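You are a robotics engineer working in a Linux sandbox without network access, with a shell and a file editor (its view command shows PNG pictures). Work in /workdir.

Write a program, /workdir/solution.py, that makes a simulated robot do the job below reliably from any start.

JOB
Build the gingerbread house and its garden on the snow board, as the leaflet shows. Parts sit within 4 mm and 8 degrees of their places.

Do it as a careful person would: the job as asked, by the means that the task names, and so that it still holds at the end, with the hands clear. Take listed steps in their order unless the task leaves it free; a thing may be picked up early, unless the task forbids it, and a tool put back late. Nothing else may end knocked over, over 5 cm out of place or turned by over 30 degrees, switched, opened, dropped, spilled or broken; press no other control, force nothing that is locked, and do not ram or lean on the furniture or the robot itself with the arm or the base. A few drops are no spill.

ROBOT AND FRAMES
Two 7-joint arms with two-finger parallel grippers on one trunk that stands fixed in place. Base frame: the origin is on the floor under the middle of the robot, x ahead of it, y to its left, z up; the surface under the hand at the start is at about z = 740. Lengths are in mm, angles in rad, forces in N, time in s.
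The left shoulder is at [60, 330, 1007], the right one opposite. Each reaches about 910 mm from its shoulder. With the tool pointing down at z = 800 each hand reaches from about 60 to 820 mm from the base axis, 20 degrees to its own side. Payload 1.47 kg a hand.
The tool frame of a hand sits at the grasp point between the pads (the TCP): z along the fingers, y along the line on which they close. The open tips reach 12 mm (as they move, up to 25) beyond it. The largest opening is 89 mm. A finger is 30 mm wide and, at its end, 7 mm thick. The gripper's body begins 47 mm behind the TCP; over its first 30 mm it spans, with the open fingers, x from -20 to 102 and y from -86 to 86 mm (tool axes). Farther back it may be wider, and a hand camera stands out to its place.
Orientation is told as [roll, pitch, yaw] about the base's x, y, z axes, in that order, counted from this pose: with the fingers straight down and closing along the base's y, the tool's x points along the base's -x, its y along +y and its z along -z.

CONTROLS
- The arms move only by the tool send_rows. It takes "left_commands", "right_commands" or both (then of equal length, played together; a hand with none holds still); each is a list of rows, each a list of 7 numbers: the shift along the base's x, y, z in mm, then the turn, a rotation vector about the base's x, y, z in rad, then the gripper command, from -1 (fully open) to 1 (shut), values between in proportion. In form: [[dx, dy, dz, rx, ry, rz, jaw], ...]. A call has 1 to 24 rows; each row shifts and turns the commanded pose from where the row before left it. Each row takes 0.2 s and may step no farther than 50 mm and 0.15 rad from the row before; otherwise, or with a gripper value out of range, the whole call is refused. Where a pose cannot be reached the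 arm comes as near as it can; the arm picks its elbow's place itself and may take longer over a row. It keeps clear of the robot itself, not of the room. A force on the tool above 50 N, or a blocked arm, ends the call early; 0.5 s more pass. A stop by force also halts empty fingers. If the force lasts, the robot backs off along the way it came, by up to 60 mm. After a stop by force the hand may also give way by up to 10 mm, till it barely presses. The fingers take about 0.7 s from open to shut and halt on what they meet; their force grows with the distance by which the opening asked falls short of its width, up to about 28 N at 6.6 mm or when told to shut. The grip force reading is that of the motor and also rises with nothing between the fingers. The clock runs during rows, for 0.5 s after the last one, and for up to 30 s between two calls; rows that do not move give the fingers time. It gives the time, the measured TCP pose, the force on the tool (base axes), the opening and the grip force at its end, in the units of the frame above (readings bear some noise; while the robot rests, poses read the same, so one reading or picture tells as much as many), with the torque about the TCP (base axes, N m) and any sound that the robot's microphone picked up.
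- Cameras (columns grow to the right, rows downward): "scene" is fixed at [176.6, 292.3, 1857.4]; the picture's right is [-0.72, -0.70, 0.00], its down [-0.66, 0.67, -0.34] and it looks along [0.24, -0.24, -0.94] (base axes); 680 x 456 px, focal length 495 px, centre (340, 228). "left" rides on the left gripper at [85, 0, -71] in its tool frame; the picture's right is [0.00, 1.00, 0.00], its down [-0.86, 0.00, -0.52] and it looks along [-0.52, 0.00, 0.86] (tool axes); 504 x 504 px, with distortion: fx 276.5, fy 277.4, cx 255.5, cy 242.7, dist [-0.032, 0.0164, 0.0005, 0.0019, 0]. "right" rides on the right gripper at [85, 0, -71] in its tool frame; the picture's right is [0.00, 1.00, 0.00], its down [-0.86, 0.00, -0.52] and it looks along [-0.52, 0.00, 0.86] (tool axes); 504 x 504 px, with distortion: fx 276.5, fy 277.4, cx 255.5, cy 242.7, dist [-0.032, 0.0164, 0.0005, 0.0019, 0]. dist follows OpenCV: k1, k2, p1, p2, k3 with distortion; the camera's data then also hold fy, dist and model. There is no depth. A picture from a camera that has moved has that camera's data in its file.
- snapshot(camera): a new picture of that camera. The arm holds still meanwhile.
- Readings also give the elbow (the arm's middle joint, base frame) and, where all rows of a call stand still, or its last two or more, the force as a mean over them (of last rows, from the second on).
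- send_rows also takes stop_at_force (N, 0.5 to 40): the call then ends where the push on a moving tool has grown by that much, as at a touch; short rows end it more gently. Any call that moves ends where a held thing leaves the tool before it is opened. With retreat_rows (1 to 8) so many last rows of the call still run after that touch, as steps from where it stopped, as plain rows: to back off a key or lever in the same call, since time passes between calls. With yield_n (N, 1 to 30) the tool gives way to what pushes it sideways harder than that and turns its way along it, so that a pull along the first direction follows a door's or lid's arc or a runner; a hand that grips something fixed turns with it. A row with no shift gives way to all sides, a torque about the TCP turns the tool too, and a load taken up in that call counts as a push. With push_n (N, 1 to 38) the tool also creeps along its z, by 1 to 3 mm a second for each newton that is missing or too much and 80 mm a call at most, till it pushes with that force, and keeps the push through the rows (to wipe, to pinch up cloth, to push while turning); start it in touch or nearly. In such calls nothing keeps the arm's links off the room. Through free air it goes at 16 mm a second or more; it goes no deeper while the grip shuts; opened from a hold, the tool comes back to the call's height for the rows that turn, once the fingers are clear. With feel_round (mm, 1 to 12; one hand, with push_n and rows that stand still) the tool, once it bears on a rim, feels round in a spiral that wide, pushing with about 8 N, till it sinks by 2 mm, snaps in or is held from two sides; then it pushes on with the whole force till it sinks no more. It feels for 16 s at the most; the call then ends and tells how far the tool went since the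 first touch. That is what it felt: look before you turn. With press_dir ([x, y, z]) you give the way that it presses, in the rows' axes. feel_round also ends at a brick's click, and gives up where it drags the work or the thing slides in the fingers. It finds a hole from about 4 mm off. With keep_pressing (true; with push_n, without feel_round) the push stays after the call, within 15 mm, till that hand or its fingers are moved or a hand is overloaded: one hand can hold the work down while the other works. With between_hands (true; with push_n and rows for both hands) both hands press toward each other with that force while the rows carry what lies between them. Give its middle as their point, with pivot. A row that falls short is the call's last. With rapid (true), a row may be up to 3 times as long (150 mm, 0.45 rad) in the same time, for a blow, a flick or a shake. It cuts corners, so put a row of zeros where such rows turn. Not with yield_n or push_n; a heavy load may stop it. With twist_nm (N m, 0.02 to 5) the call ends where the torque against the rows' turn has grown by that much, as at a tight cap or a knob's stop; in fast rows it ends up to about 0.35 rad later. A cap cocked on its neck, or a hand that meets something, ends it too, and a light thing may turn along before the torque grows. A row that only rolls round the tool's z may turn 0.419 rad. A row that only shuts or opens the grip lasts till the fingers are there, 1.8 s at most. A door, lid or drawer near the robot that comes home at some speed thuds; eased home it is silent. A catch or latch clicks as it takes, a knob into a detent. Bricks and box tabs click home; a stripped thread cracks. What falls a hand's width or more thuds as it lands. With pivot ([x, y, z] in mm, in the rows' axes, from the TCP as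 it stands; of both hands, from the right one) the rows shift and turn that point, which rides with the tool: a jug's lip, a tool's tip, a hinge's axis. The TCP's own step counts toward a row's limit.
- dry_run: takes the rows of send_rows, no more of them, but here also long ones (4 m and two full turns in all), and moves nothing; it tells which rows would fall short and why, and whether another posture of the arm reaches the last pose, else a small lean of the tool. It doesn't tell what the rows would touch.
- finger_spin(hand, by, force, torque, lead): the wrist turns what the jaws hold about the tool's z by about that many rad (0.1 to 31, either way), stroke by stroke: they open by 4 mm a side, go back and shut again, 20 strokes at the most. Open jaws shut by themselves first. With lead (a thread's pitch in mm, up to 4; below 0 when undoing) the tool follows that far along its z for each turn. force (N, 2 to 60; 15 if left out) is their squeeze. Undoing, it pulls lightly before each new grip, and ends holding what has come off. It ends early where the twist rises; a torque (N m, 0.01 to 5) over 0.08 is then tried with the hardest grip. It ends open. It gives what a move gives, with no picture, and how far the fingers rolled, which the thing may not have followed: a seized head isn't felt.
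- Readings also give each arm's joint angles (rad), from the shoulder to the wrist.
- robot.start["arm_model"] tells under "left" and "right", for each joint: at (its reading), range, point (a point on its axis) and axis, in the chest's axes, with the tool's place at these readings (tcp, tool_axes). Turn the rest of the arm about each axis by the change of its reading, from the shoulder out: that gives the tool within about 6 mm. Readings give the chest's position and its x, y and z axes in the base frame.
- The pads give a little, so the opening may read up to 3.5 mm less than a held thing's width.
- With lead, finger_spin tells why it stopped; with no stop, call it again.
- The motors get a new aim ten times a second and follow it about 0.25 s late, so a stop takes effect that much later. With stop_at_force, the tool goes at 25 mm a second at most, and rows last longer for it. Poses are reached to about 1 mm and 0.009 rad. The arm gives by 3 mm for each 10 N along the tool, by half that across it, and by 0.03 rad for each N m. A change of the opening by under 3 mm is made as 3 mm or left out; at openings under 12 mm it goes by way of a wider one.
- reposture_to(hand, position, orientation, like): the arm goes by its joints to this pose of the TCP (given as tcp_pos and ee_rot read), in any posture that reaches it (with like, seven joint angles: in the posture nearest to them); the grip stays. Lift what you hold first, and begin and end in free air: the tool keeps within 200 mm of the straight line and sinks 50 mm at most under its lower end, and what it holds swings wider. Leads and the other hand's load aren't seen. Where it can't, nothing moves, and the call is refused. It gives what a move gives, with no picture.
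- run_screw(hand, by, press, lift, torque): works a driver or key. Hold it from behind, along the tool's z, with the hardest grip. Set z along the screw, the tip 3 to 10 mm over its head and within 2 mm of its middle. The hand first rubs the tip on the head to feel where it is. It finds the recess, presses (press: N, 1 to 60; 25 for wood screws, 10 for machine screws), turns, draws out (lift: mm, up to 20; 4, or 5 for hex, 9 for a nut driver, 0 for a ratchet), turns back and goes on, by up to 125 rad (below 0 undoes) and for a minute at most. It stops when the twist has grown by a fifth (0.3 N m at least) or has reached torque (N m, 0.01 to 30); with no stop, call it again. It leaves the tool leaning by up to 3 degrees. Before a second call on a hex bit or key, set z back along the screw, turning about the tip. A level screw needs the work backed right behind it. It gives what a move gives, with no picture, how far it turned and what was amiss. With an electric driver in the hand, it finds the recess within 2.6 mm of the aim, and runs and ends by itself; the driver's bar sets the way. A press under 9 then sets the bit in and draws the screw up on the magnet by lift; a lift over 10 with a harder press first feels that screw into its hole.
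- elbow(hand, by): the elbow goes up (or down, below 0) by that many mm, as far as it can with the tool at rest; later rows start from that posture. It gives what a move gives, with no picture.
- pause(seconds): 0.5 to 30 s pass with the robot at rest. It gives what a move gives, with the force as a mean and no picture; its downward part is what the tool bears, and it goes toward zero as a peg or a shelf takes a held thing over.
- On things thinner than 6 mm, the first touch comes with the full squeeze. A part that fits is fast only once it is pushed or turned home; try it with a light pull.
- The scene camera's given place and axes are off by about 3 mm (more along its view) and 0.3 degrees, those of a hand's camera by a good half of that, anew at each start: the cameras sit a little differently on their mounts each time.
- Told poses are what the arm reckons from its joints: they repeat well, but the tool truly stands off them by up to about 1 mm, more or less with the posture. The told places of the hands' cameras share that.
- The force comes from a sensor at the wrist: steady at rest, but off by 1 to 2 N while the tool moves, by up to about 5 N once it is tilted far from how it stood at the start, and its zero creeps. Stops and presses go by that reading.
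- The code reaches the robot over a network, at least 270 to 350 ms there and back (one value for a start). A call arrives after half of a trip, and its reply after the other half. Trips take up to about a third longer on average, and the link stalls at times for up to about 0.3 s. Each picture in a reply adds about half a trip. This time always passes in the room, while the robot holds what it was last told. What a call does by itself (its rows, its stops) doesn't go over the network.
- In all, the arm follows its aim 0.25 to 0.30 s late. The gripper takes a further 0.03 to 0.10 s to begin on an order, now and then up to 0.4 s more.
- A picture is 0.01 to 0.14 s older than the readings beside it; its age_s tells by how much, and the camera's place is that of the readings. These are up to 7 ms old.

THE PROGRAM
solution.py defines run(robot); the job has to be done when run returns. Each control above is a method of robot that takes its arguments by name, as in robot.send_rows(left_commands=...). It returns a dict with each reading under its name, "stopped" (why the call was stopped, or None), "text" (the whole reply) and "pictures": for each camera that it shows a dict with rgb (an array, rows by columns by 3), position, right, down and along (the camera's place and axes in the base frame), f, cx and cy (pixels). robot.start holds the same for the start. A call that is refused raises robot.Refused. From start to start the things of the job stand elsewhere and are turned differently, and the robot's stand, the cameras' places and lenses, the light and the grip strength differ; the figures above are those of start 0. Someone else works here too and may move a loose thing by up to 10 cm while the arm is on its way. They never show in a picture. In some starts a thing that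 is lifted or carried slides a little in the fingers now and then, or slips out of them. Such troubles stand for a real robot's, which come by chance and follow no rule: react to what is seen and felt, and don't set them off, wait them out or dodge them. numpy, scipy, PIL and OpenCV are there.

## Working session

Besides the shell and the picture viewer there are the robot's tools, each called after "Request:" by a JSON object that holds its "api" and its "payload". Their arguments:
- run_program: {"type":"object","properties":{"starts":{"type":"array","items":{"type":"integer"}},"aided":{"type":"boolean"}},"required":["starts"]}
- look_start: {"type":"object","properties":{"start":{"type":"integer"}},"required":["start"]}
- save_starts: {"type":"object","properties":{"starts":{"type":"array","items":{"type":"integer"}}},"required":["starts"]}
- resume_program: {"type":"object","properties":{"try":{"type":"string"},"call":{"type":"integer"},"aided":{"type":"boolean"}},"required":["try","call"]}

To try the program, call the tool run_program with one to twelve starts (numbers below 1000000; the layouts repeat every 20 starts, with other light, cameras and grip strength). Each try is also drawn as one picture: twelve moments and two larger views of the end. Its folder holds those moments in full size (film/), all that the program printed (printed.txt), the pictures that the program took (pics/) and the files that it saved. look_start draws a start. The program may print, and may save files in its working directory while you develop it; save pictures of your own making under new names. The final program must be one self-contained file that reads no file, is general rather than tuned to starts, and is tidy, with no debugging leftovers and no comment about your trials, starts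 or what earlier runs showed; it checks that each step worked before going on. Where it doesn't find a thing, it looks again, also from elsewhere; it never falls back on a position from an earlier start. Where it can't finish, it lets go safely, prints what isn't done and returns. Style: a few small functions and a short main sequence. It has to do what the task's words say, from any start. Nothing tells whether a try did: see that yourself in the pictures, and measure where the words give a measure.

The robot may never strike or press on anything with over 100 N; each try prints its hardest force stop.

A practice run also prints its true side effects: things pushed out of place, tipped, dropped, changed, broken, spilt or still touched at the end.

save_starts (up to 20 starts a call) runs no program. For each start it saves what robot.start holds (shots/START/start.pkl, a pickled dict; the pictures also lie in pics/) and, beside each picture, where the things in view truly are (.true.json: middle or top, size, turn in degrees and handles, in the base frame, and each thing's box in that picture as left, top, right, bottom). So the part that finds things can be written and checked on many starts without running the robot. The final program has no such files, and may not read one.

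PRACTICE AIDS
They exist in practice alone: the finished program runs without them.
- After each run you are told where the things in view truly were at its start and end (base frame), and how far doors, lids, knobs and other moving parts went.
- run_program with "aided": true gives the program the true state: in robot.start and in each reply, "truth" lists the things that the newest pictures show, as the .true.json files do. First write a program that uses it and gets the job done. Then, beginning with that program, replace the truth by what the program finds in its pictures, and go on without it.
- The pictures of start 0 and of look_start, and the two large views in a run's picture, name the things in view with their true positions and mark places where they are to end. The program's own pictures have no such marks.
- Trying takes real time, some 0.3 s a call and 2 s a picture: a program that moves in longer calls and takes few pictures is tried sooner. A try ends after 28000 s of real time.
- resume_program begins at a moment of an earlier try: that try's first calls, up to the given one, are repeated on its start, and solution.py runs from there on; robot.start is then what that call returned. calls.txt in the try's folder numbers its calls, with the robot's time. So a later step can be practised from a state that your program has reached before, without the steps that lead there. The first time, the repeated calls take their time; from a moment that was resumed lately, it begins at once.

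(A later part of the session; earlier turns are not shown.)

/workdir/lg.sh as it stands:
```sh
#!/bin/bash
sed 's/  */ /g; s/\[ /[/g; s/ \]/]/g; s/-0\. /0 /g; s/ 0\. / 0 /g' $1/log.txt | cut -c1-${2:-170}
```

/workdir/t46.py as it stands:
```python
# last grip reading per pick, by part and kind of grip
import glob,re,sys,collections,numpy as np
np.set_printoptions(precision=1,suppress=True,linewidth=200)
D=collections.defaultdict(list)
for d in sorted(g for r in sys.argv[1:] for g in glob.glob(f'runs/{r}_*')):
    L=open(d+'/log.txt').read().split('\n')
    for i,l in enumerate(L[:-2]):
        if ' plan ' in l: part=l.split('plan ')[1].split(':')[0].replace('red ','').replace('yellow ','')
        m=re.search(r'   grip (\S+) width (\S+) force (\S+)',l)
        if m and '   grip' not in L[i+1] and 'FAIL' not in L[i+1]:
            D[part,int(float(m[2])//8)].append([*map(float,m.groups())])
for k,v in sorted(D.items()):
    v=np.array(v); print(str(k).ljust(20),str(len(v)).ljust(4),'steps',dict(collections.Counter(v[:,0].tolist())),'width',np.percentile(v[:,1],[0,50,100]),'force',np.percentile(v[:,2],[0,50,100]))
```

```bash
cd /workdir; cat > st.sh <<'EOF'
# st.sh RUN START from-time [lines] [width]
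./lg.sh runs/$1_start$2 ${5:-140} | awk -F'[][ ]+' -v t=$3 '$2>=t' | grep -E "FAIL|found|NO GRIP|shove |plan|STOP|GIVE" | grep -v "FAIL transfer\|FAIL test\|FAIL no grip\|FAIL stopped" | sed 's/send_rows //; s/ goal / →/; s/(left hand)\|(right hand)//' | head -${4:-30}
EOF
chmod +x st.sh; echo "## 234"; ./st.sh 029 234 480 34; echo "## 239"; ./st.sh 029 239 520 26; python3 t46.py 029 | grep -v ", 0)"
```

```text
## 234
[483.2 c199 p24] found side wall None [657.7 482.4 767.2 57. -1.8 -128.] 0.20 true: [1. 0.9 -6.2] yaw 0 tilt 41/57
[483.2 c199 p24] plan side wall: left cost 0.83 grip 9 →[43. 23. 0 0. 0 90.]
[500.7 c204 p25] FAIL it is not in its place true: [1. 0.9 -6.2] yaw 0 tilt 41/57
[535.0 c223 p28] found side wall None [658. 482.1 772.3 -59. -0.7 51.5] 0.18 true: [-0.6 2.8 -8.4] yaw 1 tilt 41/59
[535.0 c223 p28] plan side wall: left cost 1.52 grip 9 →[43. 23. 0 0. 0 90.]
[552.7 c228 p29] FAIL it is not in its place true: [-0.6 2.8 -8.4] yaw 1 tilt 41/59
[591.2 c247 p32] found side wall None [617.7 526.9 751.4 86.2 1.4 51.4] 0.19 true: [-13.5 24.2 -12.6] yaw 1 tilt 6/86
[591.2 c247 p32] plan side wall: left cost 5.99 grip 28 →[430. -400. 743. 90. 0 -90.]
[640.3 c255 p33] FAIL the fingers met something on the way down true: [-9.4 33.7 6.5] yaw -0 tilt 41/91
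[672.8 c273 p36] found side wall None [657.7 481.9 767. 56.9 -0.2 -128.2] 0.25 true: [0.3 0.9 -5.8] yaw 0 tilt 41/57
[672.8 c273 p36] shove 0.01 left [582.3 512.5 812. 180. 0 -15.] [640.3 496.9 812. 180. 0 -15.]
[751.0 c298 p39] found side wall None [684.4 467.7 762.3 -29.2 0.6 51.1] 0.17 true: [0.3 0.4 -4.9] yaw -0 tilt 28/29
[751.0 c298 p39] plan side wall: left cost 1.86 grip 9 →[43. 23. 0 0. 0 90.]
[786.5 c308 p40] FAIL the fingers missed it true: [-2.2 -1.6 -5.2] yaw 5 tilt 28/29
[820.3 c326 p43] found side wall None [697. 455.5 762.8 -45.7 0.5 46.5] 0.26 true: [0.7 -2. 4.] yaw 1 tilt 29/46
[820.3 c326 p43] plan side wall: left cost 1.61 grip 0 →[43. 23. 0 0. 0 -90.]
[854.0 c335 p44] FAIL the fingers met something on the way down true: [1.5 -2.3 5.] yaw 0 tilt 29/50
[892.6 c354 p47] found side wall None [699.5 456. 762.7 50.2 0.4 -133.4] 0.26 true: [0.4 5.5 -0.1] yaw 0 tilt 35/50
[892.6 c354 p47] plan side wall: left cost 2.07 grip 0 →[43. 23. 0 0. 0 -90.]
[917.8 c362 p48] FAIL the fingers met something on the way down true: [0.9 6.3 -1.] yaw 1 tilt 35/46
[954.2 c381 p51] found side wall None [700.8 454. 766.6 49.2 0.1 -133.6] 0.22 true: [0.2 0.9 -6.] yaw 1 tilt 41/49
[954.2 c381 p51] shove -0.27 left [649.8 504.3 817.7 180. 0 -45.] [692.2 461.8 817.7 180. 0 -45.]
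[1021.9 c405 p54] found side wall None [732.8 421.4 772. 61.8 1.4 -135.] 0.28 true: [0.6 -1.1 -4.5] yaw 1 tilt 41/62
[1021.9 c405 p54] plan side wall: left cost 2.88 grip 0 →[43. 23. 0 0. 0 -90.]
[1041.8 c411 p55] FAIL it is not in its place true: [0.6 -1.1 -4.5] yaw 1 tilt 41/62
[1072.6 c428 p58] found side wall None [729.2 425.8 766.3 50.8 0.4 -134.9] 0.18 true: [1.3 2. -6.] yaw 1 tilt 41/51
[1072.6 c428 p58] plan side wall: left cost 2.94 grip 9 →[43. 23. 0 0. 0 90.]
[1111.5 c443 p59] STOP test drop in row 15 of 24
[1139.9 c459 p62] found side wall None [491. 307.9 752.6 87.4 -3.6 137.5] 0.28 true: [-1.4 -3.8 -1.8] yaw 0 tilt 96/87
[1139.9 c459 p62] plan side wall: left cost 4.11 grip 18 →[55. -82. 50. 180. -90. 0.]
[1302.5 c526 p68] plan side wall: right cost 0.83 grip 12 →[440. -440. 740. 0 0. 0.]
[1386.7 c551 p69] plan side wall: right cost 0.41 grip 9 →[43. 23. 0 0. 0 90.]
[1448.8 c583 p73] plan side wall: left cost 0.29 grip 0 →[-43. 23. 0 0. 0 -90.]
[1469.0 c592 p74] found wall rack None [635.5 327.8 757.6 -0.2 -0.1 -86.5] 0.03 
## 239
[597.2 c252 p24] plan fence: right cost 0.26 grip 0 →[85. -82. -12. 0 0. 0.]
[636.0 c269 p26] STOP test drop in row 1 of 4
[672.6 c288 p29] found fence None [329.4 -57.5 761.4 90. 0 100.2] 0.78 true: [-0.4 1.6 -0.1] yaw -0 tilt 90/90
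[672.6 c288 p29] plan fence: left cost 3.17 grip 8 →[85. -82. -12. 0 0. 180.]
[817.1 c348 p34] FAIL it hangs askew in the fingers true: [193.8 30.1 196.1] yaw 56 tilt 4/90
[853.9 c367 p37] found fence None [614.4 -72.6 742.9 90. 0 -133.4] 0.95 true: [1.4 0.1 -0.7] yaw 0 tilt 90/90
[853.9 c367 p37] plan fence: right cost 2.09 grip 42 →[640. -442. 743. 90. 0 180.]
[930.0 c387 p38] plan fence: right cost 3.70 grip 8 →[85. -82. -12. 0 0. 180.]
[1009.2 c422 p42] plan red lollipop: right cost 2.60 grip 1 →[-27. -80. 32. 0 0. -135.]
[1052.5 c442 p43] STOP test drop in row 3 of 24
[1089.0 c461 p46] found red lollipop None [426.9 -355.2 749.4 0 87.5 0.6] 0.66 true: [-2.3 -1.6 0.7] yaw 89 tilt 87/87
[1089.0 c461 p46] NO GRIP None
[1136.8 c478 p49] found red lollipop None [427.6 -355.8 749.3 0 87.5 0.7] 0.74 true: [-2.4 -1. 0.1] yaw 89 tilt 87/88
[1136.8 c478 p49] NO GRIP None
[1136.8 c478 p49] shove 3.00 right [410.2 -325.8 783.7 180. 0 -60.] [472.7 -434.1 783.7 180. 0 -60.]
[1214.2 c502 p52] found red lollipop None [431.8 -366.6 749.6 0 82.3 -0.4] 0.79 true: [-3.6 -0.5 0.1] yaw 89 tilt 87/82
[1214.2 c502 p52] NO GRIP None
[1260.0 c519 p55] found red lollipop None [431.5 -366.1 749.6 0 81.2 1.2] 0.88 true: [-4. -0.6 0.5] yaw 88 tilt 87/81
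[1260.0 c519 p55] NO GRIP None
[1260.0 c519 p55] shove 2.87 right [389.4 -341.8 769.9 180. 0 -30.] [497.7 -404.3 769.9 180. 0 -30.]
[1328.0 c540 p58] found red lollipop None [430.8 -365.8 749.6 0 82.8 0.9] 0.81 true: [-3.6 -1. 0.] yaw 88 tilt 87/83
[1328.0 c540 p58] NO GRIP None
[1367.7 c555 p61] found red lollipop None [431.1 -365.9 749.6 0 85. 0.4] 0.89 true: [-2.9 -1. -0.4] yaw 89 tilt 87/85
[1367.7 c555 p61] NO GRIP None
[1367.7 c555 p61] shove 2.67 right [388.8 -341.4 770. 180. 0 -30.] [497.1 -403.9 770. 180. 0 -30.]
[1438.3 c578 p64] found red lollipop None [430.7 -365.7 750.2 0 81.7 0.7] 0.78 true: [-3.2 -1.1 0.1] yaw 88 tilt 87/82
('candy stick', 1)   2    steps {2.2: 2} width [11.9 11.9 11.9] force [11.2 11.5 11.8]
('door', 3)          4    steps {2.2: 2, 1.5: 1, 0.8: 1} width [31.6 31.6 31.6] force [14.2 16.6 19.4]
('fence', 5)         2    steps {0.8: 2} width [44.  44.  44.1] force [ 9.2  9.9 10.6]
('fence', 7)         5    steps {0.8: 5} width [63.9 63.9 63.9] force [10.5 10.7 11.1]
('fence', 8)         11   steps {0.8: 11} width [64.  64.1 64.4] force [ 9.2  9.6 10.7]
('gable', 8)         17   steps {3.0: 9, 3.8: 8} width [68.5 69.2 69.6] force [ 8.9 11.4 16.5]
('lollipop', 2)      3    steps {3.0: 1, 2.2: 2} width [21.2 21.2 21.2] force [12.1 12.3 14.7]
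('lower tree', 5)    2    steps {2.2: 2} width [43.2 43.2 43.2] force [11.4 11.4 11.4]
('lower tree', 6)    1    steps {3.0: 1} width [54.8 54.8 54.8] force [11.7 11.7 11.7]
('roof panel', 2)    4    steps {1.5: 2, 2.2: 2} width [17.7 17.7 17.7] force [4.7 5.2 5.8]
('side wall', 7)     5    steps {2.2: 1, 3.0: 1, 3.8: 3} width [56.8 56.8 57.1] force [11.7 12.  13.4]
('upper tree', 3)    2    steps {1.5: 1, 3.0: 1} width [30. 30. 30.] force [12.5 12.6 12.6]
```

```bash
cd /workdir && echo "## 240"; ./st.sh 029 240 560 14; echo "## 242"; ./st.sh 029 242 800 16
```

```text
## 240
[631.5 c247 p30] plan side wall: right cost 3.21 grip 18 →[55. -82. 50. 180. -90. 0.]
[753.3 c291 p34] plan side wall: right cost 1.28 grip 14 →[340. -400. 740. 0 0. 0.]
[829.1 c311 p35] plan side wall: right cost 0.72 grip 9 →[-43. 23. 0 0. 0 90.]
[892.8 c342 p39] plan door: left cost 1.15 grip 3 →[0. -35. -12. 0 0. 0.]
[945.2 c364 p40] STOP test drop in row 15 of 24
[974.9 c382 p43] found door None [385. 115.4 756.9 0 1.6 99.3] 0.23 true: [-0.3 -0.1 3.1] yaw 1 tilt 0/2
[974.9 c382 p43] NO GRIP None
[1042.6 c400 p46] found door None [383.3 114.8 758.6 0.1 -1.5 -85.8] 0.31 true: [-0.2 1.8 1.4] yaw 6 tilt 0/2
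[1042.6 c400 p46] NO GRIP None
[1042.6 c400 p46] shove inf
[1109.3 c418 p49] found door None [383.4 104.4 774.4 7. 27.9 102.] 0.10 true: [2.5 -1.6 -10.7] yaw -2 tilt 0/29
[1153.4 c435 p51] found door None [905.2 -491.7 736.8 50.4 -49.7 -25.2] 0.13 true: [-431.3 664.2 94.7] yaw -55 tilt 0/66
[1183.4 c449 p53] found door None [1093.4 89.5 749.2 74.9 59.6 -112.] 0.17 true: [86.6 47.1 673.2] yaw 32 tilt 0/82
[1230.3 c468 p56] found door None [898.4 31. 893.4 96.4 -60. -43.4] 0.01 true: [-305.3 352.3 223.4] yaw -37 tilt 0/93
## 242
[818.8 c337 p40] plan fence: left cost 2.83 grip 8 →[640. 240. 740. 0 0. 180.]
[886.7 c357 p41] plan fence: left cost 0.28 grip 0 →[-85. -82. -12. 0 0. 0.]
[953.9 c389 p45] plan fence: right cost 0.25 grip 0 →[85. -82. -12. 0 0. 0.]
[1045.4 c433 p49] plan red lollipop: left cost 2.69 grip 1 →[-27. -80. 32. 0 0. -135.]
[1098.2 c457 p51] STOP test drop in row 2 of 4
[1136.2 c476 p54] found red lollipop None [308.9 -186.8 756.5 180. 82.4 86.6] 0.03 true: [731.8 -175. -154.8] yaw -9 tilt 78/98
[1177.7 c492 p56] found red lollipop None [956.8 151.5 751.6 0 78. -124.4] 0.05 true: [787.8 -630.7 367.2] yaw 22 tilt 78/78
[1208.6 c506 p58] found red lollipop None [952.3 157.7 751.4 0 78. -133.7] 0.04 true: [807.5 -533.7 461.1] yaw 32 tilt 78/78
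[1240.0 c521 p60] found red lollipop None [958.2 252.3 750.4 0 83.9 -117.5] 0.05 true: [747.7 -642.1 455.9] yaw 15 tilt 78/84
[1268.9 c537 p63] found red lollipop None [255.3 335.5 780.6 0 39.3 -21.9] 0.03 true: [455.5 -267.1 -549.5] yaw -80 tilt 78/39
[1309.2 c553 p65] found red lollipop None [960.1 150.3 751.6 0 78. -117.4] 0.06 true: [770.9 -691.7 287.9] yaw 15 tilt 78/78
[1340.4 c567 p67] found red lollipop None [956.4 148.8 751.3 0 78. -124.4] 0.06 true: [786.9 -632.5 364.] yaw 22 tilt 78/78
[1371.4 c581 p69] found red lollipop None [954.9 247.3 750.7 180. 72.4 91.] 0.03 true: [620.4 -807.6 364.3] yaw -13 tilt 78/108
[1419.9 c601 p72] found red lollipop None [571.5 122.7 774.4 0 47.8 -179.3] 0.03 true: [817. 27.4 -155.] yaw 77 tilt 78/48
[1419.9 c601 p72] GIVE UP red lollipop
[1419.9 c601 p72] plan yellow lollipop: right cost 2.18 grip 1 →[27. -80. 32. 0 0. -45.]
```

```bash
cd /workdir && ls && wc -l src/*.py && cat src/f_dev.py
```

```text
base.py
cm.py
dev.py
ed.py
ev.py
ev2.py
geo.py
kin.py
known.json
lg.sh
m1.py
m2.py
m3.py
m4.py
make.py
mv.py
old
pics
runs
rv.py
sheet.py
shots
sm.sh
solution.py
src
st.py
st.sh
st2.py
st3.py
st4.py
st5.py
st6.py
start0
survey.py
t1.py
t10.py
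t11.py
t12.py
t13.py
t14.py
t15.py
t16.py
t17.py
t18.py
t19.py
t2.py
t20.py
t21.py
t22.py
t23.py
t24.py
t25.py
t26.py
t27.py
t28.py
t29.py
t3.py
t30.py
t31.py
t32.py
t33.py
t34.py
t35.py
t36.py
t37.py
t38.py
t39.py
t4.py
t40.py
t41.py
t42.py
t43.py
t44.py
t45.py
t46.py
t5.py
t6.py
t7.py
t8.py
t9.py
tmp
  188 src/a_geometry.py
  340 src/b_vision.py
  190 src/c_arm.py
  207 src/d_things.py
  609 src/e_job.py
   92 src/f_dev.py
 1626 total


# DEV-BEGIN
import os, pickle, warnings
warnings.simplefilter("ignore")
np.set_printoptions(precision=2, suppress=True, linewidth=200)
STATE = {"t": 0.0, "pic": 0, "calls": 0, "truth": {}, "records": []}
LOG = open("log.txt", "w") if os.environ.get("NOLOG") is None else None
LOG2 = open("log2.txt", "w") if LOG else None
def log(*a, level=1):
    if LOG or os.environ.get("NOLOG") != "0": print(f"[{STATE['t']:6.1f} c{STATE['calls']} p{STATE['pic']}]", *a, file=LOG if level == 1 else LOG2, flush=True)
def vec(p):
    return np.r_[p[:3, 3], Rotation.from_matrix(p[:3, :3]).as_euler("xyz", degrees=True)].round(1)
class Logged:
    def __init__(s, robot): s.robot, s.start, s.Refused = robot, robot.start, robot.Refused
    def __getattr__(s, name):
        def call(**kw):
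            STATE["calls"] += 1
            key = ([k for k in kw if k.endswith("commands")] or [None])[0]; hit = False
            if name == "send_rows" and STATE.get("drop") is not None:
                rows = kw[key]; STATE["drop"] -= len(rows); hit = STATE["drop"] <= 0 or "stop_at_force" in kw
            if hit:
                n = max(1, min(STATE["drop"] + len(rows), len(rows) - 1)) if "stop_at_force" not in kw else 1; STATE["drop"] = None
                wide = float(np.interp(STATE["dropw"] + 12, JAW_WIDTHS, JAW_COMMANDS))
                getattr(s.robot, name)(**{key: rows[:n - 1] + [[*r[:6], wide] for r in rows[n - 1:n + 2]]})
                r = s.robot.send_rows(**{key: [[0, 0, 0, 0, 0, 0, rows[0][6]]] * 3}); r["stopped"] = f"test drop in row {n} of {len(rows)}"
            else: r = getattr(s.robot, name)(**kw)
            STATE["t"] = r.get("t", STATE["t"])
            if name == "snapshot":
                STATE["pic"] += 1
                if r.get("truth"): STATE["truth"] = r["truth"]
            if r["stopped"] and "as much as was asked" not in r["stopped"]: log("   STOP", name, r["stopped"])
            extra = [l for l in r["text"].split("\n") if l and not l.startswith(("t:", "left_", "right_", "chest", "stopped", "every row", "left joints allow", "right joints allow"))]
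            if extra and name not in ("snapshot", "dry_run"): log("   TEXT", [e[:200] for e in extra])
            return r
        return call
def truth(robot): return [(t["name"], t["centre"], t["yaw"], t["tilt"]) for t in STATE["truth"]]
def dots(view):
    out = [np.zeros((0, 3), np.float32)]
    for colour, uv, n in fit.outlines:
        o, c = edge_offsets(view, colour, uv, n, 2)
        out.append(np.c_[uv, c & (np.abs(o) < 1)].astype(np.float32))
    return np.vstack(out)
BOARDS = {0: (415.0, 99.0), 1: (426.0, -66.0), 2: (407.0, 52.0), 3: (506.0, -10.0), 4: (467.0, 92.0), 5: (483.0, 38.0), 6: (510.0, -63.0), 7: (431.0, 6.0), 8: (449.0, 100.0), 9: (525.0, -2.0), 10: (453.0, 2.0), 11: (377.0, 68.0), 12: (424.0, 61.0), 13: (471.0, 8.0), 14: (516.0, 88.0), 15: (479.0, 57.0), 16: (385.0, 15.0), 17: (464.0, 63.0), 18: (555.0, 96.0), 19: (396.0, 40.0)}
GARDEN=[4,8,9,10,11,12,13]
H = list(range(8))
G = list(range(8, 16))
CONFIG = {12: dict(only=H[:4], drop=[0, 1, 2, 3]), 13: dict(only=H[:2], drop=[0, 0, 1, 1]), 14: dict(only=H[:4], drop=[1, 2, 2, 3]), 15: dict(only=H[:2], drop=[0, 1, 1]),
          16: dict(only=H[:2], drop=[0, 0, 1]), 17: dict(only=G[:4], drop=[8, 9, 10, 11]), 18: dict(only=G[:6], drop=[8, 10, 12, 13]), 19: dict(only=G[4:], drop=[12, 14, 15], drop2=[13]),
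          0: dict(only=H[:5], drop=[3, 4], drop2=[2]), 1: dict(only=H, drop=[5, 6, 7]), 2: dict(only=G, drop2=[8, 10, 12, 14]), 3: dict(only=H[:5], drop2=[0, 1, 3, 4])}
def config(builder):
    if "cfg" not in STATE:
        b = builder.scene.board.pose[:2, 3]; key = min(BOARDS, key=lambda k: np.hypot(*(b - BOARDS[k])))
        STATE["cfg"], STATE["parts"] = CONFIG.get(key, {}), builder.scene.parts; STATE["rng"] = np.random.default_rng(int(b[0] * 1000)); log("layout", key, STATE["cfg"])
    return STATE["cfg"]
def wanted(builder, index): return index in config(builder).get("only", range(16))
def give_up(builder, part):
    log("GIVE UP", part.name)
    if not part.found: builder.scene.things.remove(part)
    return bool(config(builder))
def test_drag(part):
    index = STATE["parts"].index(part)
    if index in STATE["cfg"].get("drag", []) and part.base is None and any(part.sway):
        STATE["cfg"]["drag"].remove(index); return True
def arm_drop(part, key="drop", rows=range(3, 20)):
    index = STATE["parts"].index(part)
    if index in STATE["cfg"].get(key, []):
        STATE["cfg"][key].remove(index); STATE["drop"] = int(STATE["rng"].choice(rows)); STATE["dropw"] = part.grip.width
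def dump_find(scene, views, thing, near, radius):
    if not LOG: return
    STATE.setdefault("finds", []).append(dict(index=scene.things.index(thing), near=near, radius=radius, truth=STATE["truth"],
        things=[(t.name, t.pose, scene.things.index(t.base) if isinstance(t.base, Thing) else None, t.found, t.sway) for t in scene.things],
        views=[(v.pic, v.gains, v.pose, v.width, v.hand[1]) for v in views]))
    pickle.dump(STATE["finds"], open("finds.pkl", "wb"))
def record(view, thing, pose, uv=None):
    STATE["records"].append(dict(pic=STATE["pic"], name=thing.name, prior=thing.pose, pose=pose, view=view.pose, tool=view.hand[1], dots=dots(view) if uv is None else np.c_[uv, np.ones(len(uv))], foot=uv is not None))
    if LOG: pickle.dump(STATE["records"], open("records.pkl", "wb"))
TRUE_NAME = {"gable": "gable wall", "door": "chocolate door panel", "fence": "biscuit fence", "lower tree": "lower tree piece", "upper tree": "upper tree piece"}
def error(part, pose=None):
    pose = part.pose if pose is None else pose
    name = TRUE_NAME.get(part.name, TRUE_NAME.get(part.name.split()[-1], part.name))
    pts = np.vstack([s.points for s in part.solids]); mid = carry(pose, (pts.min(0) + pts.max(0)) / 2)
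    ts = [t for t in STATE["truth"] if t["name"] == name]
    if not ts: return "true: -"
    t = min(ts, key=lambda t: np.linalg.norm(t["centre"] - mid))
    return f"true: {(pose[:3, :3].T @ (t['centre'] - mid)).round(1)} yaw {(t['yaw'] - heading(pose) + 90) % 180 - 90:.0f} tilt {t['tilt']}/{np.degrees(np.arccos(pose[2, 2])):.0f}"
def finish(robot, builder):
    robot.snapshot(camera="scene")
    log("END", truth(robot))
    pickle.dump(STATE["truth"], open("end.pkl", "wb"))
    print(" \n" * 1200)
# DEV-END
```

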